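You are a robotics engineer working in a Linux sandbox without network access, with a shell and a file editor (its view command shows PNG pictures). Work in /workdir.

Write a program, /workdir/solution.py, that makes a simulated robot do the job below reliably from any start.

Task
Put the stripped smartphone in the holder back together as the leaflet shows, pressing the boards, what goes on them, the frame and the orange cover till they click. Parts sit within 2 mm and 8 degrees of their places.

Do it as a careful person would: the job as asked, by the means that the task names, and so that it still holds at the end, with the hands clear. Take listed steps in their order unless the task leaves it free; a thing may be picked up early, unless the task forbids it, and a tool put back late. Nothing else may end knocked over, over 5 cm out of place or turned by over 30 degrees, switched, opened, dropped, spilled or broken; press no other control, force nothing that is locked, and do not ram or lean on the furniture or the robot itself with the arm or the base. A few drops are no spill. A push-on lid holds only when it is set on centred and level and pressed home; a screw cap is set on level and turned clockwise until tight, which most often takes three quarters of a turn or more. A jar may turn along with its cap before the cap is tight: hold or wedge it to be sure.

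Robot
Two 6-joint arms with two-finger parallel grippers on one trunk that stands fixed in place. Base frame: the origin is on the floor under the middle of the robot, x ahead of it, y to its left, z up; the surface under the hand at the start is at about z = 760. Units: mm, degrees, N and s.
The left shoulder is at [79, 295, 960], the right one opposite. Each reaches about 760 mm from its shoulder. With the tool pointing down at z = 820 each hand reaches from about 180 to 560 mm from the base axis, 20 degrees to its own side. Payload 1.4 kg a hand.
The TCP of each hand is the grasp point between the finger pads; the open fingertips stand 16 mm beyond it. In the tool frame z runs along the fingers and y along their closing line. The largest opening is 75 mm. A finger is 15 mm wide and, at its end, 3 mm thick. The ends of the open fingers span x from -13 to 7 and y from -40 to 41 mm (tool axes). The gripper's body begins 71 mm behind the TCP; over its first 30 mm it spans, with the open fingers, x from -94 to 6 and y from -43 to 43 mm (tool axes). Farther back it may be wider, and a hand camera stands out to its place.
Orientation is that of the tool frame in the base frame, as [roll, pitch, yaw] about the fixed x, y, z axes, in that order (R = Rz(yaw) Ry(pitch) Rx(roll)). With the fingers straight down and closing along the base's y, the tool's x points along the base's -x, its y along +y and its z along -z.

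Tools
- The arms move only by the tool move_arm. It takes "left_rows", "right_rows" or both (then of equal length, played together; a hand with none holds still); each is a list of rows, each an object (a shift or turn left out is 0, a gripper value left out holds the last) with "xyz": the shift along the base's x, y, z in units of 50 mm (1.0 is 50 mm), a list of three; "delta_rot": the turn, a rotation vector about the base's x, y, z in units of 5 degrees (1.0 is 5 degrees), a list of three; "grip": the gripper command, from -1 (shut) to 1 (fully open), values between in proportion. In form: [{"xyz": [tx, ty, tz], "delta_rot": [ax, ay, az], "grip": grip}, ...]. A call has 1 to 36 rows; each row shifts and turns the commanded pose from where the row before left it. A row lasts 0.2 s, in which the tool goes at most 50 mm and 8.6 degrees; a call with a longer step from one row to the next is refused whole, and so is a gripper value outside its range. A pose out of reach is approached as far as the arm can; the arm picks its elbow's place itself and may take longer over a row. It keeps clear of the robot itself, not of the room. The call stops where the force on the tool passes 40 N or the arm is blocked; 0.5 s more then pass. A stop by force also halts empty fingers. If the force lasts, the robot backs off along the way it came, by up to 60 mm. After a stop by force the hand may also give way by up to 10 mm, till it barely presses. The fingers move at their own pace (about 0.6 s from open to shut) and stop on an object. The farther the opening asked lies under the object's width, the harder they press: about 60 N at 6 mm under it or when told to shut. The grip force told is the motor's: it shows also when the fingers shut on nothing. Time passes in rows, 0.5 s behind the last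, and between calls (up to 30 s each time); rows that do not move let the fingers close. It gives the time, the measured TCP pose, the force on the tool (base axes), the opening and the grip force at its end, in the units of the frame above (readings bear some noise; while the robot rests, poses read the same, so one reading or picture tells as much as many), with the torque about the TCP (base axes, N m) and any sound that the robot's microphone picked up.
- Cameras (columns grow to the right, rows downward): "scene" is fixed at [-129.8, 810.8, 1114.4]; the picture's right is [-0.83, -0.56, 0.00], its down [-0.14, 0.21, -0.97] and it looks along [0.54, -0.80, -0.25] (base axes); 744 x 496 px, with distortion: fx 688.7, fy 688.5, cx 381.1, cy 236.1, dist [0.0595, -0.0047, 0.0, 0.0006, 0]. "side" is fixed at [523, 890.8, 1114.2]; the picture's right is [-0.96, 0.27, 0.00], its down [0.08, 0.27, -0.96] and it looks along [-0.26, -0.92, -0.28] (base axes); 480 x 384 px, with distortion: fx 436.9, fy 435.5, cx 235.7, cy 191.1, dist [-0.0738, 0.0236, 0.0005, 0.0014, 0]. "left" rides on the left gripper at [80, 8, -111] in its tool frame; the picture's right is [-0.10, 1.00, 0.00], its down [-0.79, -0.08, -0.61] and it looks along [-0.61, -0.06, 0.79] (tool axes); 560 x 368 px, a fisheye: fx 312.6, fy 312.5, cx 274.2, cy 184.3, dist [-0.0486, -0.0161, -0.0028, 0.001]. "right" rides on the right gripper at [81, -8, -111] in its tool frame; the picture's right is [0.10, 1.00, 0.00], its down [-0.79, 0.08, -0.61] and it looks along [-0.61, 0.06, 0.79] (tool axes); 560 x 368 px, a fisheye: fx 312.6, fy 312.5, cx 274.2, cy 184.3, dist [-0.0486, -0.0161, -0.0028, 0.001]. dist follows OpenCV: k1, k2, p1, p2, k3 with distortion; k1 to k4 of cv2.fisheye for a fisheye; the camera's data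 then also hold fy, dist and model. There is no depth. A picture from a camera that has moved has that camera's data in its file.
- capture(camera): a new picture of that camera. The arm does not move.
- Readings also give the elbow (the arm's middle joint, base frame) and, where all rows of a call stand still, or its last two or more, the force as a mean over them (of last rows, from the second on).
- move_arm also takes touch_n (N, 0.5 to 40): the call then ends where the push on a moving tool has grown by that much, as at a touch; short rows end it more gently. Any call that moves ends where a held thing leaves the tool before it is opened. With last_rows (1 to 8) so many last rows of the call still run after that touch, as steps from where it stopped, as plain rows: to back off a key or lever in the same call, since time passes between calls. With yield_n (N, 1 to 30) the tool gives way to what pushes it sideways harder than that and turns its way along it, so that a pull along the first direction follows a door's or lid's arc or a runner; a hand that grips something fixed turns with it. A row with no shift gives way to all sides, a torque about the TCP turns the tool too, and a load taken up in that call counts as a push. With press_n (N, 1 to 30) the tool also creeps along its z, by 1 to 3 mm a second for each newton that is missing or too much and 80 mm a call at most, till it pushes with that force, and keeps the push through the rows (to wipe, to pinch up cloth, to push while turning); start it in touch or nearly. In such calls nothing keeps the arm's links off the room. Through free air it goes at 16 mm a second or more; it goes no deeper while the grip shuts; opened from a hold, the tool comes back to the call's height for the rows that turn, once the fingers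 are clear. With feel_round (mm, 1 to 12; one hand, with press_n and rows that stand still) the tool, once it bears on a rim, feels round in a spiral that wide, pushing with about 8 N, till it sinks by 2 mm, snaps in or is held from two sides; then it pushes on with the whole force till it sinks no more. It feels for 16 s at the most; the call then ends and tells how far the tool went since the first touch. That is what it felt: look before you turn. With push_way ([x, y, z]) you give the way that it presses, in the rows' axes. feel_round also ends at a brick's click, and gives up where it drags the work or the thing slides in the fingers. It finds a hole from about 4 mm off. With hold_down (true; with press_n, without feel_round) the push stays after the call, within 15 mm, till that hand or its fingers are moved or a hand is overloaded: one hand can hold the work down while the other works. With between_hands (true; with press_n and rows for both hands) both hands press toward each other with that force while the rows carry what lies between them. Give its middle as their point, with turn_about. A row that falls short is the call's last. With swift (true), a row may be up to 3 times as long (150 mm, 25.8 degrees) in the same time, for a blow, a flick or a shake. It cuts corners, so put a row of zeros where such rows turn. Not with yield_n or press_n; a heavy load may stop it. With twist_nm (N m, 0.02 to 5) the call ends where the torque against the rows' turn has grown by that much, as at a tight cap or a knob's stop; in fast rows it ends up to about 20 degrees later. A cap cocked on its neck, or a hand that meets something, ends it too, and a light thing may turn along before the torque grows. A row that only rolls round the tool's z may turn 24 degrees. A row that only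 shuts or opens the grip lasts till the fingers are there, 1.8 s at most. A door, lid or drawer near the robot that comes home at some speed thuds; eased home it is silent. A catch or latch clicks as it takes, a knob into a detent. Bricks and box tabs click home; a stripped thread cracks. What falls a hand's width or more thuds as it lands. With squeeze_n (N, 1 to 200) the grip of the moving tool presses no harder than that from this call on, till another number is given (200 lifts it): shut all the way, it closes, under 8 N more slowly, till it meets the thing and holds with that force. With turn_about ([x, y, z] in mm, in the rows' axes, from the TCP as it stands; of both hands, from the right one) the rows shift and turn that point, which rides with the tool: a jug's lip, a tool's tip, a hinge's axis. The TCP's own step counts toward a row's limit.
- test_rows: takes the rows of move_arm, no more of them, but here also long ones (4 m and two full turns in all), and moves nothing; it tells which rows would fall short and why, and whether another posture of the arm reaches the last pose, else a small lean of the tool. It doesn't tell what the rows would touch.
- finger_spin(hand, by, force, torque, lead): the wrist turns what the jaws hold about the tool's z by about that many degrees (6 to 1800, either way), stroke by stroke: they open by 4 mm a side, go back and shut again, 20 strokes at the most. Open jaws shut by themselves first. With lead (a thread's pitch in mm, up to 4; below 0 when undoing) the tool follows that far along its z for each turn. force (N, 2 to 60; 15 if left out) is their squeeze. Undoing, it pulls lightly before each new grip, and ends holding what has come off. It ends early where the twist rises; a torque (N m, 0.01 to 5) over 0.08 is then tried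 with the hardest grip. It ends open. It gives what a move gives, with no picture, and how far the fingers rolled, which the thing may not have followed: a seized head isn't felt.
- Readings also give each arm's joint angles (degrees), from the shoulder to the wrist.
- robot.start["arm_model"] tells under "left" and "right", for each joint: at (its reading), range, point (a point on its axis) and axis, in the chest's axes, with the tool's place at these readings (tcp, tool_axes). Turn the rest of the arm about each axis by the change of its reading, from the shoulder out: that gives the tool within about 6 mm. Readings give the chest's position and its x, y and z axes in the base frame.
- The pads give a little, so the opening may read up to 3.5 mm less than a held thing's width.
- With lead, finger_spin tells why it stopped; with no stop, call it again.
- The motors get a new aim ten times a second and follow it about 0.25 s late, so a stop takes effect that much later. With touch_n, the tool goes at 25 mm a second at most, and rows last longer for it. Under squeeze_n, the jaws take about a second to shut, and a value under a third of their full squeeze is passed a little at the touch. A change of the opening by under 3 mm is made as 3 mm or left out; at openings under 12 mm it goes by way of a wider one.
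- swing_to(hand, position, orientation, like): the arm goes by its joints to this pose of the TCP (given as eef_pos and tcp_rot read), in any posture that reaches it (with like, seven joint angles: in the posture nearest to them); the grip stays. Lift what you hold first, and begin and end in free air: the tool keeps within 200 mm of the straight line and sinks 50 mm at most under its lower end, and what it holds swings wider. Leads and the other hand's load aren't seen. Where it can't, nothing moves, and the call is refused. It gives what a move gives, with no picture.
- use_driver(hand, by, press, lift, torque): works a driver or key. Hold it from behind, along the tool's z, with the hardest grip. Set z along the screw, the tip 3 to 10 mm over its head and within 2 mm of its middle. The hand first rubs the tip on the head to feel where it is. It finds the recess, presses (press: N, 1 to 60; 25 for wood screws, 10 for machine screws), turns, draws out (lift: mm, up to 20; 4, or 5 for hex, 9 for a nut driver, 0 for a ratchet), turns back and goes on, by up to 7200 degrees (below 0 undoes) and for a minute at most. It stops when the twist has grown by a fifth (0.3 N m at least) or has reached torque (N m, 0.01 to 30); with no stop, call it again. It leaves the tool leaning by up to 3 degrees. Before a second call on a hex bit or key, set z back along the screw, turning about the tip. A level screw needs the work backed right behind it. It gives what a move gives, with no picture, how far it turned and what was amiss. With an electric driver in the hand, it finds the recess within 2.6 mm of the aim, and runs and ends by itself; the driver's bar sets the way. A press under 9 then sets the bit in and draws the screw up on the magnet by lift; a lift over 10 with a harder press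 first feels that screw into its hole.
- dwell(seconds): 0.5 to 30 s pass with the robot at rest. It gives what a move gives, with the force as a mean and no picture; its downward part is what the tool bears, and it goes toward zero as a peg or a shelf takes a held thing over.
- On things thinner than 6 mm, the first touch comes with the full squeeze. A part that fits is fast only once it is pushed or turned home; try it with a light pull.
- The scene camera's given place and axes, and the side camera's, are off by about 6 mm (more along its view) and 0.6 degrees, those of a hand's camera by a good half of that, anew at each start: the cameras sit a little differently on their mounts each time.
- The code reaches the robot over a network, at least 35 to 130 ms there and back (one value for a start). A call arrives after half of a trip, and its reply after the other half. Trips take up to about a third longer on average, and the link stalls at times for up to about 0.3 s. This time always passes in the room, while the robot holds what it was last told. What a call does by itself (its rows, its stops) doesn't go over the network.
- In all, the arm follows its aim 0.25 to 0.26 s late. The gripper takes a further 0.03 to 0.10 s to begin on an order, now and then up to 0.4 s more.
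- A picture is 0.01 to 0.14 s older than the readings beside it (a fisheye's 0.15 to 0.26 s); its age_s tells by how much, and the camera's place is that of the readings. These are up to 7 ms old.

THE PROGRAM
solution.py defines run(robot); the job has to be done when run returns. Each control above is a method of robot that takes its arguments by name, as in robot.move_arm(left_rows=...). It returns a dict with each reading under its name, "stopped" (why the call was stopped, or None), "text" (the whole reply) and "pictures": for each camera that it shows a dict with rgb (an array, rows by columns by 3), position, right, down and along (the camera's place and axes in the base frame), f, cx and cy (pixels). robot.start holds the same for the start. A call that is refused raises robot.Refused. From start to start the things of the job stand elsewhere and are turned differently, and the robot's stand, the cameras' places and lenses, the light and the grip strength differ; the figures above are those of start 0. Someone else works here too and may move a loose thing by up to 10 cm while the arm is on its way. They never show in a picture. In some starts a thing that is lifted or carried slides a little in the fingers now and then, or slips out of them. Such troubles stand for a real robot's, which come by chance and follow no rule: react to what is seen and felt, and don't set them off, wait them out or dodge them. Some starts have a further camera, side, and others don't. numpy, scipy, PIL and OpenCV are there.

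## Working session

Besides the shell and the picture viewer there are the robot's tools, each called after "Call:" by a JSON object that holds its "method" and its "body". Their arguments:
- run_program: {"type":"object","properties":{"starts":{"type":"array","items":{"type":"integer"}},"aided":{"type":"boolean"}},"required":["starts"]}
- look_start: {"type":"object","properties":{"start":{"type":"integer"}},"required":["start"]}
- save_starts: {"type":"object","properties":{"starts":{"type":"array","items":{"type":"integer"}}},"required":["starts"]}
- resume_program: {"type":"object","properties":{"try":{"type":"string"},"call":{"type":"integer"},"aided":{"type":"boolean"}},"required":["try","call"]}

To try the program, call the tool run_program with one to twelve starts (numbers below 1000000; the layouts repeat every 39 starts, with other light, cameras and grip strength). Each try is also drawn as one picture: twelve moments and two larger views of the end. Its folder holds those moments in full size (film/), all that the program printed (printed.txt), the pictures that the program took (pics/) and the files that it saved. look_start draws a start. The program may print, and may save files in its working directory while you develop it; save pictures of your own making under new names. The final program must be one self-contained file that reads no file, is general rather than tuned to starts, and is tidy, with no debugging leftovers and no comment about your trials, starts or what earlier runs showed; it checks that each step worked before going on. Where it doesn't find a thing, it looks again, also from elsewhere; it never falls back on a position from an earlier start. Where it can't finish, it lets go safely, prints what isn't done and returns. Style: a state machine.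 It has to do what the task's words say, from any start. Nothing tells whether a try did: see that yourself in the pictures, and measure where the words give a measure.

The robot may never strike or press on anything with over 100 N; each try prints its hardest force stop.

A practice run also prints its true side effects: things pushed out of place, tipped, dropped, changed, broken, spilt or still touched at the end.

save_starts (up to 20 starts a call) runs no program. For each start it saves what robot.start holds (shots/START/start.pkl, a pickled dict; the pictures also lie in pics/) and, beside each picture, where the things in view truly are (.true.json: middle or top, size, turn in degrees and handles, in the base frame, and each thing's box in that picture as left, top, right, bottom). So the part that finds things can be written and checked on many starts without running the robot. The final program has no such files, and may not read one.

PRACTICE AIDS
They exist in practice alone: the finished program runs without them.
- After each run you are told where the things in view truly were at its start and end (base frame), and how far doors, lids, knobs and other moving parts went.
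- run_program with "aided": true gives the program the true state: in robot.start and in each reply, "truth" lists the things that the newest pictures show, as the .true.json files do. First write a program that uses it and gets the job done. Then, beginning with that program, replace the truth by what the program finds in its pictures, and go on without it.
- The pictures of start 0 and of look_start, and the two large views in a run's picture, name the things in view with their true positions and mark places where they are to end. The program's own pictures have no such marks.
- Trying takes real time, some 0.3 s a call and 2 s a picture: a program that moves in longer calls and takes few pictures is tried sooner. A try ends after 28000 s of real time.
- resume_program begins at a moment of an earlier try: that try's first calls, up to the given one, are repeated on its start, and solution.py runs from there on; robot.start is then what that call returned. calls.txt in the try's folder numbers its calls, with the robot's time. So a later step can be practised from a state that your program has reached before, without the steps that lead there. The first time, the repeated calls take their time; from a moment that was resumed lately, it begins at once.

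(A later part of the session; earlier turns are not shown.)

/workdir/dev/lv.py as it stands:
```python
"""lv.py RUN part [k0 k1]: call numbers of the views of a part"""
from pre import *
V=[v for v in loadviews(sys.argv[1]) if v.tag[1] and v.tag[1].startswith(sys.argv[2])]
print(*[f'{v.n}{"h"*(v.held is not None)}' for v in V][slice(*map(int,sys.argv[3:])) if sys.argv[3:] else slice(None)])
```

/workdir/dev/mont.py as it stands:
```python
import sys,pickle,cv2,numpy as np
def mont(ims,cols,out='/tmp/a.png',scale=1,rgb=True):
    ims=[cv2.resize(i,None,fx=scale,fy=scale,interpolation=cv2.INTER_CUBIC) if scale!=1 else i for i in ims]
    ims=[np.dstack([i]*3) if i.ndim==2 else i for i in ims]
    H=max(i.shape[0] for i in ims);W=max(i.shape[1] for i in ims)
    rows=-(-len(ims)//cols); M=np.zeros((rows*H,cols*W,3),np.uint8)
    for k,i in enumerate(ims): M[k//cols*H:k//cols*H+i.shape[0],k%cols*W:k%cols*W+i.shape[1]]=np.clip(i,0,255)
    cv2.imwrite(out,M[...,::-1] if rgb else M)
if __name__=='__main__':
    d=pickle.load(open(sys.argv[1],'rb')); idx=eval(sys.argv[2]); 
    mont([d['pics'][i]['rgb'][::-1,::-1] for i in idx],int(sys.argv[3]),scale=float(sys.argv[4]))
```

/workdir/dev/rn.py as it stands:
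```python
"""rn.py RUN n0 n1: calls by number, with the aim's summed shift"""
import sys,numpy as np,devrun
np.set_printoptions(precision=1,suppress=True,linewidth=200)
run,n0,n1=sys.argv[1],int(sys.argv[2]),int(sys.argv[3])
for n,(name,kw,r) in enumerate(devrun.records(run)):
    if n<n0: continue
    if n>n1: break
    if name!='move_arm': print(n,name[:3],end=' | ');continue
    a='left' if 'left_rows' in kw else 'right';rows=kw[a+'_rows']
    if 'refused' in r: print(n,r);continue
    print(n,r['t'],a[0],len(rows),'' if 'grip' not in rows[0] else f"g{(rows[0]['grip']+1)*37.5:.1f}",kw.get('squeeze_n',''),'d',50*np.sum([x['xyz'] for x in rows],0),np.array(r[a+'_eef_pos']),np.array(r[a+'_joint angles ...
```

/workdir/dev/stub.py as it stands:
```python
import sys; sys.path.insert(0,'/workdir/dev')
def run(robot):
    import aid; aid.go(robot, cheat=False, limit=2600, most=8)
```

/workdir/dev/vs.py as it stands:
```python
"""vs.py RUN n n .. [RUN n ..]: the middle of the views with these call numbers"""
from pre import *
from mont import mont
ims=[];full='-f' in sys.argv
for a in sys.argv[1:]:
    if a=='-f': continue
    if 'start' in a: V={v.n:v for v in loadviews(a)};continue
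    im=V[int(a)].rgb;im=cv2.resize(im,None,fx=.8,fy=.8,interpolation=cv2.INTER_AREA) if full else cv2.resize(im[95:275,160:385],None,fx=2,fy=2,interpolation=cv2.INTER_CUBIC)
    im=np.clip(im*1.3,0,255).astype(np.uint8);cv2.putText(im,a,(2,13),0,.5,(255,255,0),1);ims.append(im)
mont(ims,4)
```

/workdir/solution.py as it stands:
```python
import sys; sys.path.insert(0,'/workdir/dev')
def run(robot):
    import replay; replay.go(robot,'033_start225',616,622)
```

View /tmp/a.png

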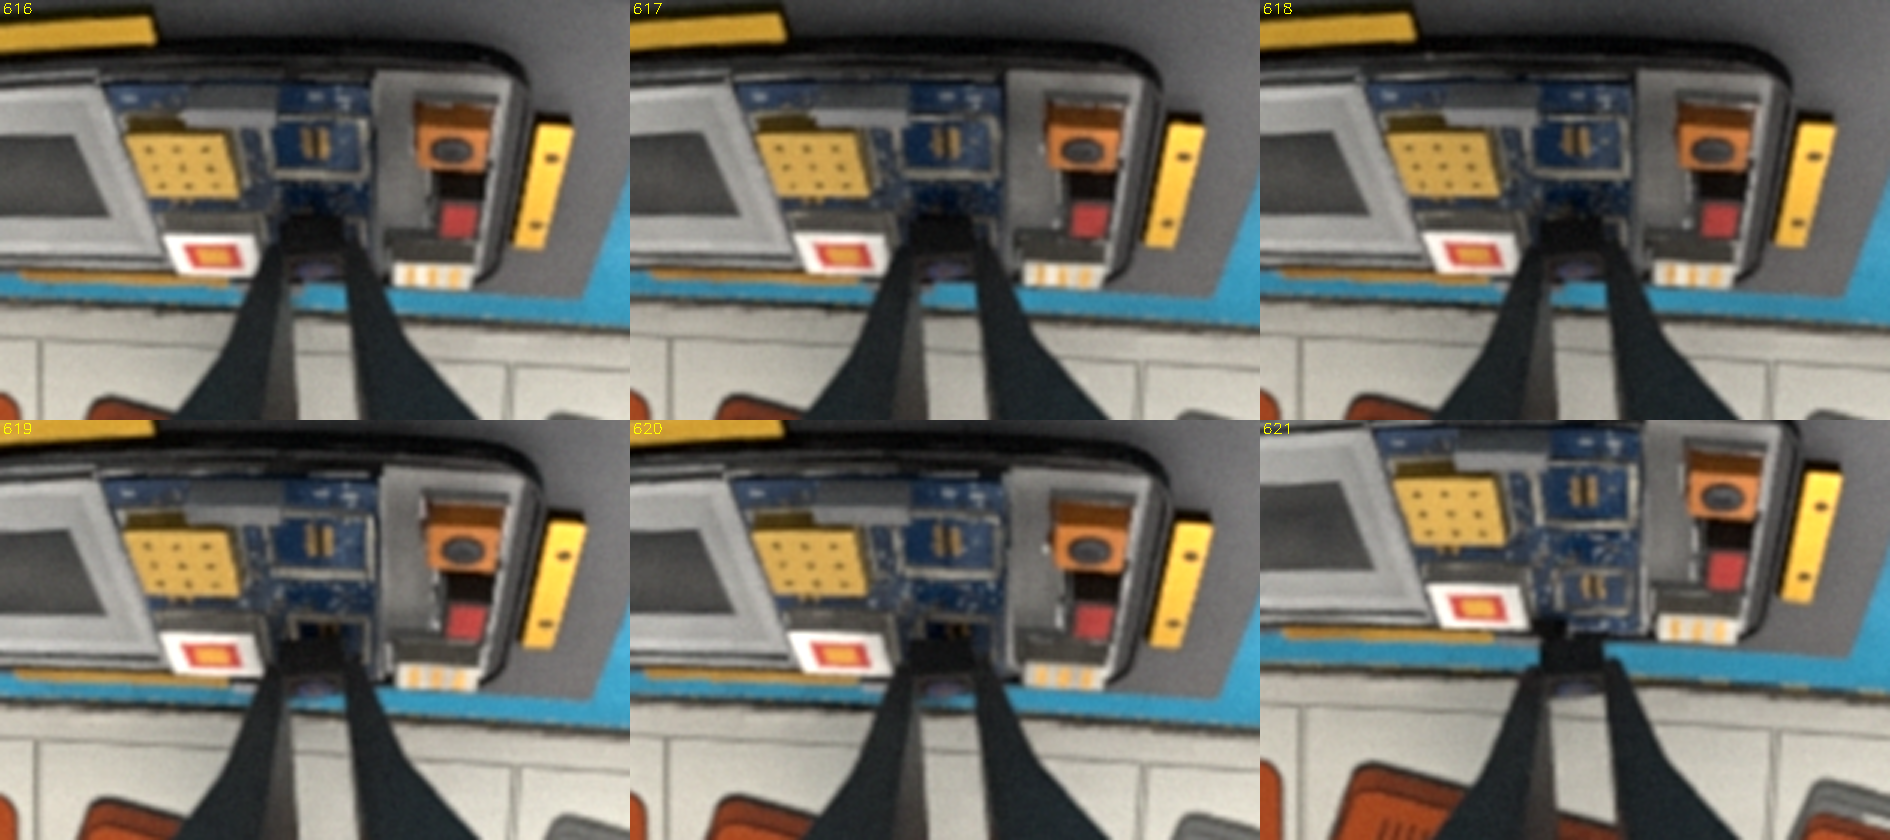

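```bash
cd /workdir/dev; cp stub.py ../solution.py; ./lg 033_start226 "PLAN connector" 40 | cut -c1-170; ./lg 033_start226 "PLAN rear" 75 | cut -c1-170; python lv.py 033_start226 conn;  python lv.py 033_start226 rear
```

```text
== PLAN connector clip t 1220.3
 hold ('left', 1, 0, 4) -0.2 (0, 0) False
== PICK connector clip t 1220.3
 spot 0.89 [1.36 0.76 0. 0. 0. 1.15]
 near share 0.82 like 0.59 [0.17 0.04 0. 0. 0. -0.19]
 (bench share 0.44 178.67 call 897 )
 near share 0.83 like 0.58 [0.25 -0.02 0. 0. 0.01 0.15]
 off the grasp 2 [-1.52 -1.88 -0.08]
 near share 0.84 like 0.58 [-0.44 -0.07 -0. 0. 0. 0.36]
 near share 0.88 like 0.59 [0.28 -0.02 0. 0. 0. 0.11]
 at grasp 3 [0.22 0.41 0.1 0.13 0.19 0.24] [41.77 54.72 72.15 22.46 113.82 33.39]
 missed -9.1 48.2 None
== RECOVER connector clip t 1241.5
== EXAMINE connector clip t 1243.2
 not here [-95.62 -75.09 8.6 ]
== SURVEY connector clip t 1251.5
 found rear cover 1.45 None [83.59 -230.8 -0.3 3.7 3.57 91.96]
 found mid frame 1.19 0.0 [23.2 299.2 0. 0. 0. 18. ]
 found connector clip -0.11 0.0 [-98.78 -72.59 4.55 0. -127.29 -127.29]
== PLAN connector clip t 1290.6
== EXAMINE connector clip t 1290.6
 not here [-98.78 -70.79 4.55]
== SURVEY connector clip t 1313.0
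 found rear cover 1.19 None [82.79 -230.4 -0.3 3.71 3.54 92.63]
 found mid frame 0.96 0.0 [24. 298.8 0. 0. 0. 18. ]
 found connector clip -0.06 0.0 [-98.78 -68.38 4.55 90.01 0. 0. ]
== PLAN connector clip t 1354.7
== EXAMINE connector clip t 1354.7
 not here [-98.78 -70.18 4.55]
== SURVEY connector clip t 1380.4
 found rear cover 1.45 None [82.79 -231.2 -0.3 3.7 3.57 91.96]
 found mid frame 1.28 0.0 [23.2 299.2 0. 0. 0. 18.67]
 found connector clip -0.09 -6.0 [-234.62 362.29 -6. 0. 0. -3.35]
== PLAN connector clip t 1418.4
== EXAMINE connector clip t 1418.4
 not here [-234.62 362.29 -4.2 ]
SKIP connector clip
== PLAN mid frame t 1453.1
 hold ('left', 1, 0, 3) 2.1 (0, 40.25) [-150. -40. 0. 0. 0. 0.]
== PICK mid frame t 1453.1
== PLAN rear cover t 1616.0
== EXAMINE rear cover t 1616.0
 examined rear cover 0.97 None [82.79 -229.6 -0.29 3.73 3.48 93.94]
== PLAN rear cover t 1631.5
 hold ('right', 0, -90, 4) -2.5 (0, 0) [-90. -180. 0. -0. -0. 60.]
== PICK rear cover t 1631.5
 spot 1.13 [-0.8 0.04 -0. -0. 0.04 0.47]
 (bench share 0.39 61.16 call 1147 )
 near share 0.35 like 0.30 [1.48 0.17 -0.01 0.44 -0.45 0.84]
 (bench share 0.31 47.29 call 1152 )
 near share 0.30 like 0.23 [1.65 -0.38 0.02 0.35 0.33 0.1 ]
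 off the grasp 4 [-2.33 2.66 1.46]
 (bench share 0.42 57.41 call 1157 )
 near share 0.34 like 0.29 [1.72 -0.08 0.01 -0.14 -0.72 1.85]
 (bench share 0.34 54.44 call 1166 )
 near share 0.52 like 0.20 [1.18 -0.34 0.01 0.16 0.55 -1.54]
 off the grasp 8 [-1.18 -2.16 -1.19]
 (bench share 0.31 57.31 call 1169 )
 near share 0.27 like 0.27 [-0.5 2.9 -0.26 -0.13 0.82 -0.77]
 (bench share 0.43 48.13 call 1175 )
 near share 0.42 like 0.22 [-0.33 -1.68 0.16 -0.19 -0.17 2.89]
 off the grasp 5 [-2.68 -4. 0.4 ]
 at grasp 5 [1.85 -3. -2.23 2.64 0.79 3.02] [11.49 60.18 64.53 13.52 97.55 4.32]
 held share 0.61 like 0.14 [-0.54 0.09 -0.4 -0.82 -0.34 -0.11]
 shut -1.05 out 3.87 4.0
== LAY_DOWN rear cover t 1681.9
 opened 9.75 0.1 [-0.09 0.29 -0.1 ] {'snap': 9, 'pop': 0}
== PLAN rear cover t 1696.8
== EXAMINE rear cover t 1696.8
 examined rear cover 1.69 0.0 [-90. -178. 0. 0. 0. 59.33]
== PLAN rear cover t 1707.0
 hold ('left', 0, -90, 4) 1.2 (0, 0) False
== PICK rear cover t 1707.0
 spot 1.55 [-0.75 0.49 -0. -0. -0. -0.94]
 near share 0.77 like 0.59 [0.07 -0.57 0.06 -0.09 0.01 -0.07]
 near share 0.86 like 0.49 [0.01 0.19 0.05 0.01 0.01 0.03]
 off the grasp 10 [-1.94 0.31 -1.79]
 near share 0.94 like 0.59 [0.26 1.1 -0.01 0.1 0.04 0.21]
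 (bench share 0.44 100.29 call 1220 )
 near share 0.74 like 0.52 [1.62 -0.85 -0.03 0. 0.03 0.33]
 off the grasp 6 [2.31 -1.03 -0.4 ]
 near share 0.85 like 0.63 [-1.91 -0.17 0.06 -0.06 0. -0.53]
 near share 0.86 like 0.53 [0.08 0.19 0.05 0.04 0.01 0.1 ]
 at grasp 7 [0.73 -0.82 -0.29 0.05 0.23 -0.07] [46.3 62.17 59.29 20.98 99.2 11.12]
 (bench share 0.4 88.98 call 1233 )
 held share 0.84 like 0.27 [0.08 0.37 -0.85 -0.15 -0.09 0.21]
 shut -1.05 out 4.72 4.0
== INSERT rear cover t 1764.8
 q [16.94 67.72 37.48 52.38 56.07 -71.99]
 held share 0.86 like 0.20 [0.01 1.13 0.25 0.15 0.02 -0.11]
 landed 5 [0.44 1.54 9.04] -> [0.83 1.25 1.17] yaw 0.4
 dragged 0 [-0.18 0.39 0.77 0.99 1.39 1.74 2.2 2.7 ]
 dragged 1 [-2.12 -1.59 -1.29 -0.63 -0.21 2.02 2.96 3.43]
 cornered [-1. 1.] [-0.11 -0.35 -0.03] yaw 0.2
 opened 8.65 0.1 [-0.1 0.2 0.6] {'snap': 9, 'pop': 0}
== CHECK rear cover t 1809.0
 (bench share 0.4 165.37 call 1275 )
 (bench share 0.43 172.49 call 1277 )
 fits [-0.21 -0.12 -0.08 -0.09 -0.2 ] [-2.32 0.66 4.2 0.11 -1.48 -0.75]
 sight rear cover score -0.08 [-2.32 0.66 4.2 0.11 -1.48 -0.75]
 (bench share 0.38 157.56 call 1279 )
 fits [0.09 -0.06 0.1 -0.16 -0.21] [0.41 -0.17 1.78 -0.13 0.03 -0.45]
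 sight rear cover score 0.10 [0.41 -0.17 1.78 -0.13 0.03 -0.45]
== EXAMINE rear cover t 1821.9
 (bench share 0.35 145.84 call 1285 )
 not here [0. 0. 25.65]
== SURVEY rear cover t 1831.7
 found connector clip 0.38 6.8 [55.63 3.81 6.8 0. 0. 90.01]
 found rear cover 0.00 0.0 [4.4 -19.6 0. 0. 0. 171.33]
== PLAN rear cover t 1870.6
== EXAMINE rear cover t 1870.6
 (bench share 0.32 133.05 call 1316 )
 (bench share 0.4 172.88 call 1318 )
 not here [4.4 -19.6 5.15]
== SURVEY rear cover t 1896.6
890 894 897 900 904 909 911 913 938 938 938 938 938 938 938 938 938 938 938 938 940 942 944 969 969 969 969 969 969 969 969 969 969 969 969 971 973 975 1000 1000 1000 1000 1000 1000 1000 1000 1000 1000 1000 1000 1003 1005 1007
1136 1138 1140 1142 1147 1152 1157 1166 1169 1175 1177h 1180h 1190 1192 1194 1197 1200 1211 1213 1220 1223 1231 1233h 1236h 1244h 1251h 1270h 1275 1277 1279 1281 1283 1285 1287 1312 1312 1312 1312 1312 1312 1312 1312 1312 1312 1312 1312 1314 1316 1318 1343 1343 1343 1343 1343 1343 1343 1343 1343 1343 1343 1343 1345 1347 1349 1374 1374 1374 1374 1374 1374 1374 1374 1374 1374 1374 1374
```

```bash
cd /workdir/dev; python vs.py 033_start226 890 894 897 900 904 909 911 913 1270 1275 1277 1279; python rn.py 033_start226 891 908 | cut -c1-170
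```

```text
891 1224.6 l 4   d [ -2.3   1.5 -17.6] [501.3 -36.8 801.8] [ 42.   53.4  72.1  24.2 113.9  33.1] F [ 1.  -0.6 -0.2] w 18.7 0.1  
892 1225.7 l 3   d [ 0.6 -1.  -3.2] [503.1 -38.  799.2] [ 42.   53.9  71.8  23.8 113.9  33.4] F [ 0.4 -1.6  0. ] w 18.7 0.0  
893 1226.9 l 3   d [-0.6 -0.1 -1.4] [502.  -37.8 796.8] [ 42.1  54.2  71.8  23.8 113.9  33.4] F [-1.6  1.2 -0.7] w 18.7 0.1  
894 cap | 895 1228.2 l 3   d [ 1.7  0.  -3.6] [502.6 -38.3 793.5] [ 41.9  54.2  72.8  22.1 113.4  33.1] F [ 0.4 -0.6  0. ] w 18.7 0.1  
896 1229.4 l 3   d [ 0.7  0.4 -1. ] [503.4 -38.2 792. ] [ 41.9  54.4  72.8  21.8 113.4  33.1] F [-0.7 -0.2 -1.2] w 18.7 0.0  
897 cap | 898 1231.1 l 3   d [1.5 1.8 5. ] [504.  -36.4 794.1] [ 41.8  54.4  72.2  22.8 113.8  33.1] F [-0.1  1.7 -0.5] w 18.7 0.0  
899 1232.3 l 3   d [ 0.6 -0.1  2.1] [504.3 -36.1 795.3] [ 41.8  54.2  72.3  23.  113.8  33.3] F [ 1.1 -2.  -1. ] w 18.7 0.0  
900 cap | 901 1234.0 l 3   d [ 0.3 -0.7 -3. ] [505.2 -36.4 795.3] [ 41.7  54.2  72.3  22.7 113.8  33.3] F [0.2 0.1 0.3] w 18.7 0.0  
902 1235.2 l 3   d [-0.4 -0.2 -2.4] [505.1 -37.5 793.2] [ 41.8  54.5  72.3  22.3 113.8  33.3] F [-1.   0.5 -0.3] w 18.7 0.0  
903 1236.3 l 3   d [-0.2  0.5 -0.9] [504.8 -36.8 791.8] [ 41.8  54.7  72.2  22.5 113.8  33.4] F [-0.7  0.7 -0.4] w 18.7 0.0  
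904 cap | 905 1239.3 l 7 g0.0 45.0 d [0. 0. 0.] [504.7 -33.2 792.2] [ 41.7  54.7  72.   23.3 114.4  33.3] F [ 1.6 -1.2  0. ] w 0.0 48.2  
906 1241.5 l 7 g19.1 10 d [0. 0. 0.] [505.4 -34.1 792.1] [ 41.6  54.7  72.   23.  114.3  33.3] F [ 0.1 -0.4  0.1] w 19.1 0.1  
907 1243.2 l 6   d [ 0.7  2.8 15.3] [506.2 -32.7 804.8] [ 41.5  53.6  71.   25.3 114.3  33.4] F [-0.6  0.2 -0.6] w 19.1 0.0  
908 1245.3 l 7 g75.0  d [-5.  -2.8 16. ] [501.6 -37.1 825.6] [ 40.5  56.5  58.   40.9 109.   35. ] F [-1.1  0.3 -0.3] w 74.5 0.1  
```

View /tmp/a.png

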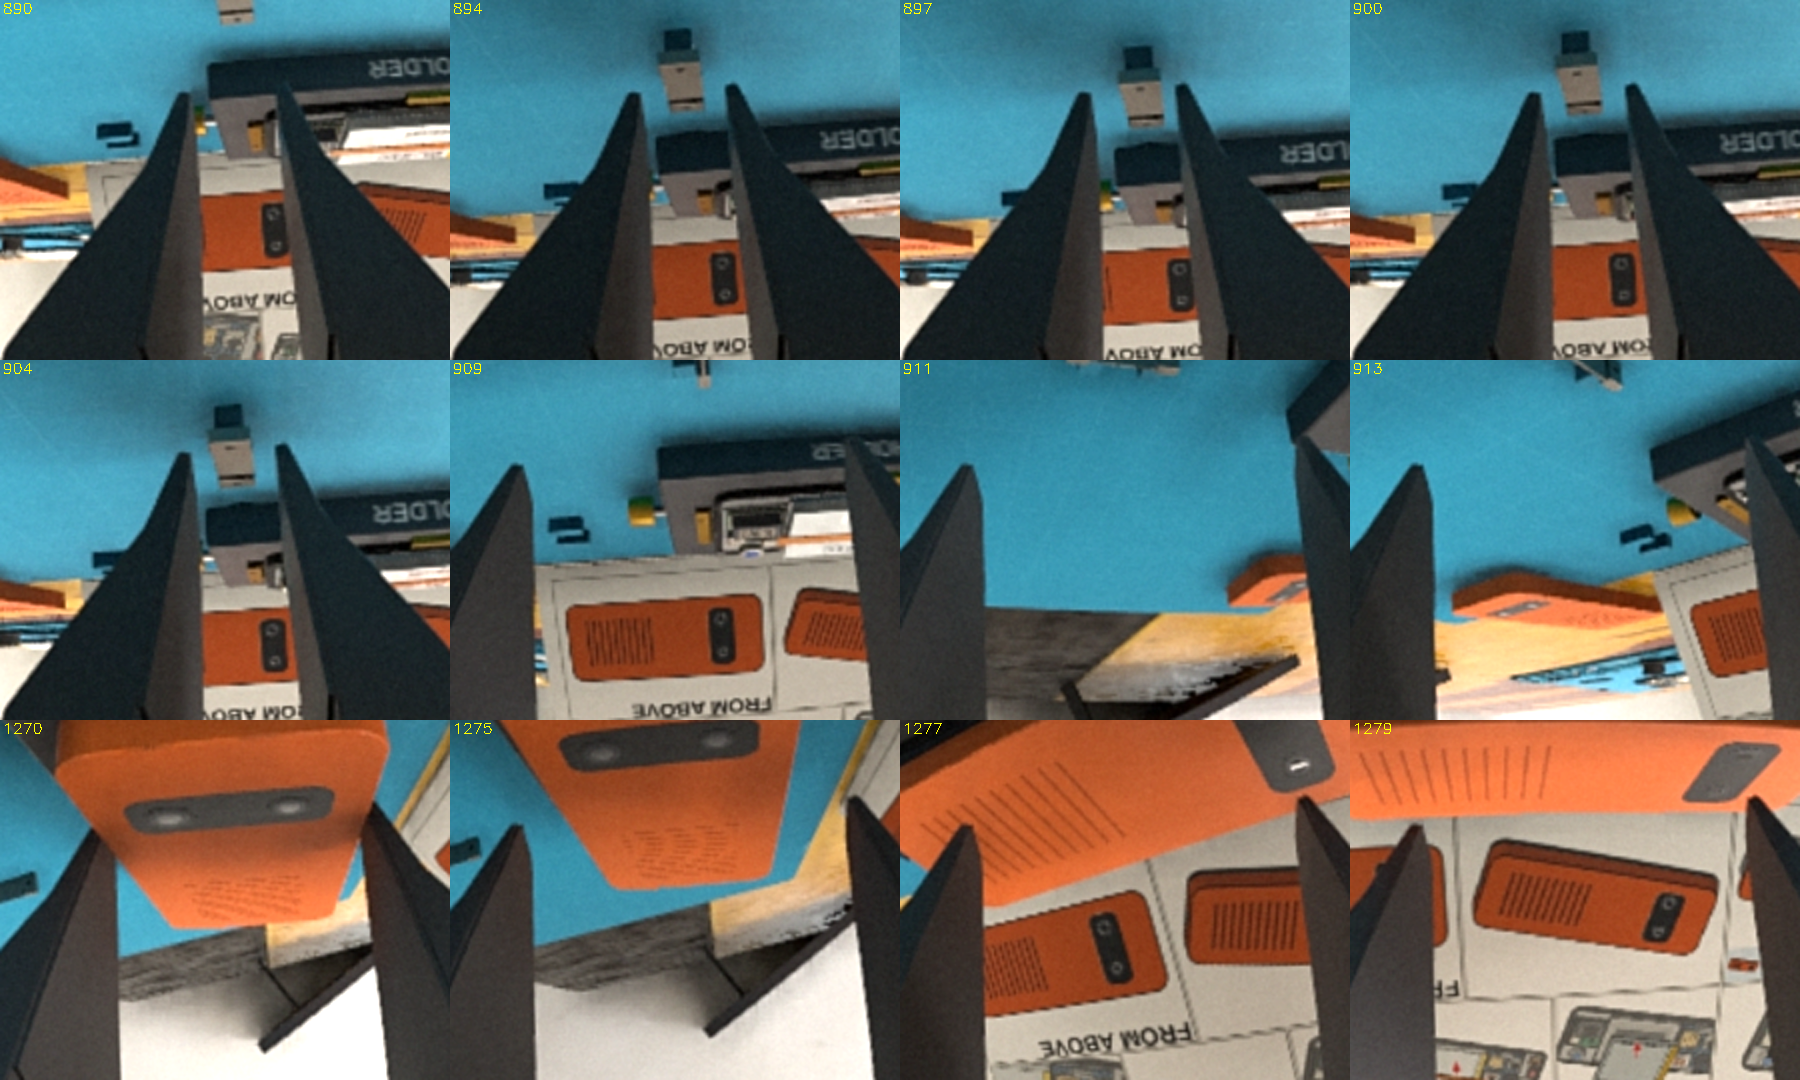

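```bash
cd /workdir/dev; sed -n 150,345p src/35_find.py; sed -n 345,362p src/70_job.py
```

```text
    if level is None:
        beyond = np.array([MAT[0] - place[0], place[0] - MAT[1], MAT[2] - place[1], place[1] - MAT[3]])
        outward = np.array([[-1, 0, 0], [1, 0, 0], [0, -1, 0], [0, 1, 0]])[beyond.argmax()]
        extent, thickness, tilt = (corners @ rotation.T @ outward).max(), (corners @ rotation[2]).max(), 0.0
        for _ in range(4):
            tilt = min(50 * DEG, math.atan2(-TABLE_Z, beyond.max() + extent * math.cos(tilt) - thickness * math.sin(tilt)))
        rotation, level = spin(np.cross(UP, outward), tilt) @ rotation, TABLE_Z
    return shift(place[0], place[1], level - (corners @ rotation[2]).min()) @ pose(rotation) @ shift(*-part.middle)


@dataclass
class Find:
    score: float
    pose: np.ndarray
    level: float


def sights_of(views, hidden):
    """Each view with the pixels in which it shows the bench, and not one of these things."""
    return [(view, view.free & view.bench & ~view.behind(hidden)) for view in views]


def best_sights(sights, part, place, count=3):
    ring = np.array([[place[0] + x, place[1] + y, 3.0] for x, y in itertools.product(np.linspace(-0.6, 0.6, 3) * part.radius, repeat=2)])
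    merits = [view.shows(view.pixels(ring), seen).mean() * (200 / np.linalg.norm(view.eye - ring[4])) ** 2 for view, seen in sights]
    return [sights[i] for i in np.argsort(merits)[::-1][:count] if merits[i] > 0.25 * max(merits) > 0]


def search(sights, part, around, reach, bearings, swing, facing, level, hopeless=-math.inf):
    """The best pose of a part within reach of a place and within a swing of these bearings, and the evidence for it."""
    step = np.clip(min(part.half) / 3, 1.4, 4)
    spread = step * np.arange(-(reach // step), reach // step + 1)
    shifts = np.stack(np.meshgrid(spread, spread), -1).reshape(-1, 2)
    fine = np.stack(np.meshgrid(*[np.linspace(-1, 1, 5)] * 2), -1).reshape(-1, 2)
    around = np.array(around[:2], float)
    for some, slack in ((1 + 2 * part.long, 0.4), (2, 0.2), (4, 0)):
        poses = [resting(part, turn("z", bearing) @ facing, around, level) for bearing in bearings]
        scores, shares = np.array([np.sum([compare(*sight, part, placed, shifts) for sight in sights[:some]], axis=0)
                                   for placed in poses]).swapaxes(0, 1)
        scores /= np.maximum(shares, 0.8)
        bonus = 0.1 * part.on_stand * np.cos(part.symmetry * DEG * np.array([[heading(placed)] for placed in poses]))
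        scores += bonus
        i, j = np.unravel_index(scores.argmax(), scores.shape)
        around += shifts[j]
        found = Find(scores[i, j], shift(*shifts[j]) @ poses[i], level)
        if found.score < hopeless - slack:
            break
        bearings, shifts = bearings[i] + swing * np.array([-0.67, 0, 0.67]), step * fine
        step, swing = step / 2.5, swing / 3
    if len(sights) > 1 and found.score > hopeless - 0.25:      # each view may be a little off
        shifts = 1.8 * fine
        scores, shares = np.array([compare(*sight, part, found.pose, shifts) for sight in sights[:4]]).swapaxes(0, 1)
        best = np.arange(len(scores)), (scores - 0.025 * (shifts ** 2).sum(1)).argmax(1)
        found.score = (scores - 0.025 * (shifts ** 2).sum(1))[best].sum() / max(shares[best].sum(), 0.8) + bonus[i, 0]
    depth = over_mat(around)
    if level == 0 and depth < -1.5 or level is None and depth > 2.5 or level == TABLE_Z and depth > 2 - min(*part.half, part.height / 2):
        found.score -= 0.3      # it couldn't lie so
    return found


def search_lies(sights, part, place, bearing, least, prejudice):
    """The best way for a part to lie near a place; the plain ways are preferred, upright by so much."""
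    best, reach, odd = Find(least, None, None), 5 if part.small else 10, prejudice < math.inf
    for facing, level in itertools.product(part.facings(odd), levels_at(part, place, reach) if sights else []):
        span = 360 / part.symmetry if abs(facing[2, 2]) > 0.5 else 360
        bearings, swing = (np.arange(0, span, 30), 15) if part.speck(odd) else (bearing + np.array([-6, 0, 6]), 3)
        find = search(sights, part, place, reach, bearings, swing, facing, level, best.score)
        find.score -= (prejudice if facing[2, 2] < 0.5 else 0) + min(0.08, prejudice) * (level is None)
        find.score -= 0.2 * (part.on_stand and level != STAND_Z)
        if DEBUG > 1: print("     ", part.name, place, facing[2, :3], level, round(find.score, 2))  # dev
        best = max(best, find, key=lambda f: f.score)
    return best


def silhouette(part, placed):
    """A part's corners, with a margin."""
    return apply(placed, part.corners + np.sign(part.corners - part.middle) * [1, 1, 0.4] * (1.2 + part.radius / 30))


def on_stand(part, placed):
    return part.on_stand and bool(abs(placed[2, 3] - STAND_Z) < 1)


SURVEY_ROUNDS = ((0.6, False, math.inf), (0.45, True, math.inf), (-0.4, True, 0.15))


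def take_stock(views, parts, hidden, shunned, rounds, near=None):
    """Finds these parts in the views, anywhere or near a place; shunned are (part, place) pairs that have proved wrong.

    Each round has the least score that counts, whether small parts are sought, and the prejudice for upright ones.
    """
    found, hidden = {}, list(hidden)
    for least, small, prejudice in rounds:
        missing = [part for part in parts if part not in found and (small or not part.small)]
        if not missing:
            continue
        sights, offers = sights_of(views, hidden), []
        chart = Chart(sights)
        specks = [(place, 0) for place in chart.specks(len(missing) + 7)]
        for part in missing:
            speck = part.speck(prejudice < math.inf)
            lies = specks * int(speck) + ([] if part.small else chart.likely_lies(part))
            if near is not None:
                lies = [lie for lie in lies if np.linalg.norm(lie[0] - near) < 15] or [(near, 0)] * int(speck)
            for place, bearing in lies:
                find = search_lies(best_sights(sights, part, place), part, place, bearing, least, prejudice)
                find.score -= 0.3 * sum(other is part and np.linalg.norm(place - at) < 10 for other, at in shunned)
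                if DEBUG and find.pose is not None: print(prejudice, part.name, place, round(find.score, 2), find.level, find.pose[2, :3])  # dev
                offers += [(find, part)] * int(find.score > least)
        for find, part in sorted(offers, key=lambda offer: -offer[0].score):
            plumb = apply(find.pose, part.middle) + np.outer(np.arange(-9, 10), UP)
            if part not in found and all(gap_to(plumb, [(other.pose, p.blocks)]) > 1 for p, other in found.items()):
                found[part] = find
                hidden += [silhouette(part, find.pose)] + [apply(find.pose, part.stand_corners)] * on_stand(part, find.pose)
    return found


DEBUG, DUMP = False, []  # dev


def fit_part(views, part, start, information, reaches=(3, 2, 1.5), expected=None):
    sights = [(view, part.edges_from(apply(inverse(start), view.eye))) for view in views]
    return fit_edges(sights, start, information, reaches, expected)


def lying(placed, rise, tilt):
    """Information matrix of a part that lies on something, with its height and tilt known so well."""
    to_outer = np.kron(np.eye(2), placed[:3, :3])
    return to_outer.T @ certainty((2, 2, rise), (tilt, tilt, 8)) @ to_outer


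def lies_flat(placed):
    return np.abs(placed[2, :3]).max() > math.cos(1.5 * DEG)


def lies_plainly(part, placed):
    """Upright and, if it is small, clear of the mat's edge."""
    return placed[2, 2] > math.cos(1.5 * DEG) and (not part.small or over_mat(placed[:3, 3]) > 6)


def fit_lying(views, part, start):
    """The pose of a part on the bench, from a rough one."""
    if not lies_flat(start):
        return fit_part(views, part, start, lying(start, 1.2, 8 if part.small else 3), (4, 3, 2, 1.5)).pose
    flat = fit_part(views, part, start, lying(start, 0.03, 0.05))
    free = flat if part.small else fit_part(views, part, flat.pose, lying(start, 2, 3), (6, 4, 2.5, 1.5))
    return free.pose if free.matched > 1.15 * flat.matched + 5 else flat.pose


def resemblance(views, part, placed):
    """From 0 to 1: how well the pictures' colours match those of a part at a pose."""
    like, seen = np.sum([compare(view, view.free, part, placed, np.zeros((1, 2)), Backdrop.ANYTHING) for view in views], axis=0)[:, 0]
    return like / (seen + 1e-6)


def best_fit(views, part, expected, information, nudges):
    """The best of several edge fits, begun at these shifts from where a part is expected."""
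    fits = [fit_part(views, part, expected @ shift(*nudge), information, (2.5, 1.5, 1.5), expected) for nudge in nudges]
    for fit in fits:
        fit.resemblance = resemblance(views, part, fit.pose)
    return max(fits, key=lambda f: (f.share + 0.1) * (f.resemblance + 0.1) * (1 - 0.01 * apart(expected, f.pose)[0] ** 2))


def blur(view, point):
    """How much less surely a view tells a point's x and y than a steep one does."""
    sight = unit(view.eye - point)
    return 1 + max(0.0, 0.7 / sight[2] - 1) * np.abs(unit(sight[:2]))


def evidence_on_phone(views, part, placed, shifts=np.zeros((1, 3))):
    scores, shares = np.sum([compare(view, view.free, part, placed, shifts, Backdrop.PHONE) for view in views], axis=0)
    return scores / np.maximum(shares, 0.8)


def find_on_phone(views, part, expected, reach=9.0):
    """A part that lies as expected on the phone, or within reach of there and a little higher; gives its pose and a score."""
    step, swing = np.clip(min(part.half) / 3, 1.3, 3), min(15, 120 / part.radius)
    spread = step * np.arange(-(reach // step), reach // step + 1)
    shifts = np.array(list(itertools.product(spread, spread, (0, 1.2, 2.4, 4))))
    bearings = [bearing for bearing in swing * np.arange(-3, 4) if -180 < bearing * part.symmetry <= 180]
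    poses = [expected @ turn("z", bearing) for bearing in bearings]
    scores = np.array([evidence_on_phone(views, part, placed, shifts) for placed in poses])
    starts = [expected]
    for _ in range(3):
        i, j = np.unravel_index(scores.argmax(), scores.shape)
        starts.append(shift(*shifts[j]) @ poses[i])
        scores[max(i - 1, 0):i + 2, np.linalg.norm(shifts - shifts[j], axis=1) < 1.5 * step] = -math.inf
    fits = [fit_part(views, part, start, certainty(1.5, min(8, 100 / part.radius)), (3, 2, 1.5, 1.5)) for start in starts]
    fits.append(fit_part(views, part, expected, certainty((0.3, 0.3, 0.05), (0.1, 0.1, min(2, 15 / part.radius))), (2, 1.5, 1.5)))
    scores = np.array([evidence_on_phone(views, part, fit.pose)[0] + fit.share for fit in fits])
    favoured = scores[-1] + (0.22 if part.small else 0.08) * (not part.clicks) > scores.max()      # a free fit always matches a little better
    log("  fits", scores, tw(inverse(expected) @ fits[scores.argmax()].pose))  # dev
    return fits[-1 if favoured else scores.argmax()].pose, scores.max()
                break
            if not lies_plainly(part, placed) or over_holder(placed[:3, 3]):      # it can't be let go here
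                self.hold = hold = self.planner.lay_down([replace(hold, cost=0.0)]) or hold
                break
            placed = shift(*(arm.hand @ self.held)[:2, 3] - placed[:2, 3]) @ placed
            arm.grip(hold.opening, 10)     # it has ridden up between the fingers
        del self.bench.poses[part]
        self.lost_at = None
        arm.lift(HOVER)
        return State.INSERT if hold.laid is None else State.LAY_DOWN

    def surround(self, placed, higher, near):
        """Brings the open fingers round the part, from over it unless they are near; gives its pose as it is then seen."""
        arm, hand = self.arm, self.hold.grasp.hand
        for _ in range(3):
            if not near:
                top = apply(placed, self.part.corners)[:, 2].max()
                rise = top + 2.5 - apply(placed @ hand, tip_corners(self.hold.opening))[:, 2].min()
```

```bash
cd /workdir/dev; for r in '028*' '029*' '03[0-3]*'; do ./pl "$r" connector 230; done | sed 's/_start//; s/ yaw [-0-9.]*//g; s/hold //g; s/ 1.0 / /g'; grep -h "sight \(rear\|mid\)" ../runs/0[23]*/log.txt | awk '{print $2,$5}' | tr '\n' ' '
```

```text
029156  (left, 0, -90, 0) shut -0.7 out -0.79 shut -1.0 out -2.89 shut -1.0 out 0.97 L [-0.42 0.63 1.74] P True O 9-0
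029162  (right, 0, 90, 0) shut -0.8 out -0.59 shut -0.8 out 0.9 L [-0.35 0.58 1.05] P True O 9-0
029167  (left, 0, -90, 0) missed -27.4 55.2 None =EXAMINE (left, 1, 0, 1) shut -1.5 out -0.07 L [0.53 0.12 0.86] P True O 8-0
029169  (left, 0, -90, 0) shut -0.6 out 0.36 L [-0.15 0.55 1.5] P True O 10-3 =PRESS P True =PRESS P True
029170  (right, 0, 90, 0) missed -24.5 58.3 None =EXAMINE (right, 0, 90, 1) shut -0.8 out 0.46 L [-0.85 0.68 1.39] P True O 10-1
029178  (left, 1, 0, 4) shut -1.5 out 0.14 L [1.71 -2.17 0.65] L [-1.53 0.29 0.6] L [1.69 -1.01 0.4] L [1.59 -2.57 0.64] L [1.65 -0.84 0.39] L [0.73 -0.24 0.7] P Fals
029182  (left, 0, -90, 0) shut -0.7 out -0.66 shut -0.7 out -0.21 L [-0.11 0.56 1.01] P True O 9-0
029186  =EXAMINE =SURVEY =EXAMINE
029192  (right, 0, -90, 0) (right, 1, 0, 2) =EXAMINE =EXAMINE =EXAMINE
029194  (left, 0, -90, 3) shut -1.0 out -1.25 shut -0.8 out -0.03 L [-0.01 -1.07 0.84] P True O 9-0
032196  (left, 0, -90, 0) shut -0.7 out 0.26 L [-0.28 0.22 1.24] P True O 9-0
032198  (right, 0, -90, -3) shut -0.6 out 1.69 L [-0.69 -0.13 -0.3] P False P False L [-0.09 0.47 -0.24] P False P False O 8-0 S 0.25 [0.26 0.16 0.28 -5.34 4.31 0.63] S 0.36 [0.1 0.61 1.43 1.55 0.04
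032199  (left, 0, -90, 0) shut -0.9 out -0.95 shut -0.7 out 0.19 L [-0.03 0.51 1.05] P True O 10-1
032200  (right, 0, -90, -3) shut -0.6 out 1.86 L [0.11 -0.13 -0.3] P False P False L [0.07 -0.27 -0.16] P False P False O 9-1 S 0.46 [-0.93 0.18 1.74 -2.15 0.96 -1.61] =PRESS P True
032201  (right, 0, 90, 0) shut -0.7 out -1.46 shut -0.7 out 0.62 L [-1.12 0.46 1.16] P True O 9-0
032202  (right, 0, -90, -2) shut -0.8 out 1.09 L [0.36 0.69 0.7] P True O 9-0
032203  (left, 0, 90, -2) shut -0.7 out -0.21 shut -0.7 out 0.78 L [-0.51 0.22 0.74] P True O 8-1 S 0.27 [0.05 0.57 0.43 0.21 3.79 2.18] =PRESS P True
032204  (left, 0, 90, 0) shut -0.8 out -0.36 shut -0.8 out 0.12 L [-0.35 0.36 1.07] P True O 9-0
032205  (left, 0, -90, 1) shut -0.8 out -3.58 missed -29.8 22.4 stopped in row 2 (left hand): the held thing left the tool; the commanded pose is now the measured one =EXAMINE =SURVEY =EXAMINE =SURVEY =SURVEY =EXAMI
032206  (left, 0, -90, 0) shut -0.7 out -1.22 shut -0.7 out -1.03 shut -0.9 out -1.12 shut -0.9 out -0.54 L [-0.04 0.52 1.96] P True O 9-0
032207  (right, 0, -90, -3) shut -0.7 out 2.56 L [-0.34 0.44 -0.3] P True O 8-0
033208  (left, 0, -90, 0) shut -0.9 out 0.46 L [0.26 0.24 0.66] P True O 9-0
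033209  (right, 1, 0, 0) shut -1.3 out 0.18 L [-0.94 -0.09 -0.3] P False P False L [-1.04 0.15 -0.3] P False P False O 7-0 S -0.14 [2.57 -3.32 0.15 -1.26 -5.37 -3.71] S -0.04 [1.09 0.2 -1.56 -5.9 -0.
033210  (left, 0, -90, 0) shut -0.7 out 1.07 L [0.38 0.18 -0.13] P True O 9-0
033215  (left, 0, -90, 3) shut -1.0 out 0.03 L [0.5 -0.73 0.63] P False P False L [0.8 -1.71 0.95] L [1.23 0.48 0.73] P False P False O 8-0 S 0.41 [2.69 -0.9 0.25 0.16 -0.19 3.66] (lef
033217  (left, 1, 0, 4) shut -1.3 out 0.65 L [1.45 0.38 0.68] L [0.01 -1.5 0.6] L [-1.16 -1.36 0.67] L [1.86 0.14 0.57] L [1.68 0.4 1.02] L [0.99 -1.9 0.56] L [0.51 -0
033221  (left, 0, -90, 0) shut -0.6 out -0.14 L [0.07 0.75 1.73] P True O 9-0
033224  (left, 0, -90, 1) shut -0.7 out -1.35 L [0.11 0.35 2.07] P False P False L [0.38 -0.18 2.02] P False P False O 8-0 S 0.28 [0.51 0.4 1.31 -0.11 -0.6 3.01] S 0.33 [0.55 0.52 1.35 0.73 -0.55 2.
033226  (left, 1, 0, 4) missed -9.1 48.2 None =EXAMINE =SURVEY =EXAMINE =SURVEY =EXAMINE =SURVEY =EXAMINE
033228  (left, 1, 0, 3) shut -1.4 out 0.26 L [1.09 0.57 0.89] P True O 9-1 S 0.42 [0.44 0.21 1.36 -0.63 0.02 -0.3] =PRESS P True
033233  (left, 0, -90, 3) shut -0.7 out 0.86 L [-0.13 -0.34 0.96] P True O 9-0
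rear 0.44 mid 0.40 rear -0.08 rear 0.10 mid 0.26 mid 0.31 rear 0.42 
```

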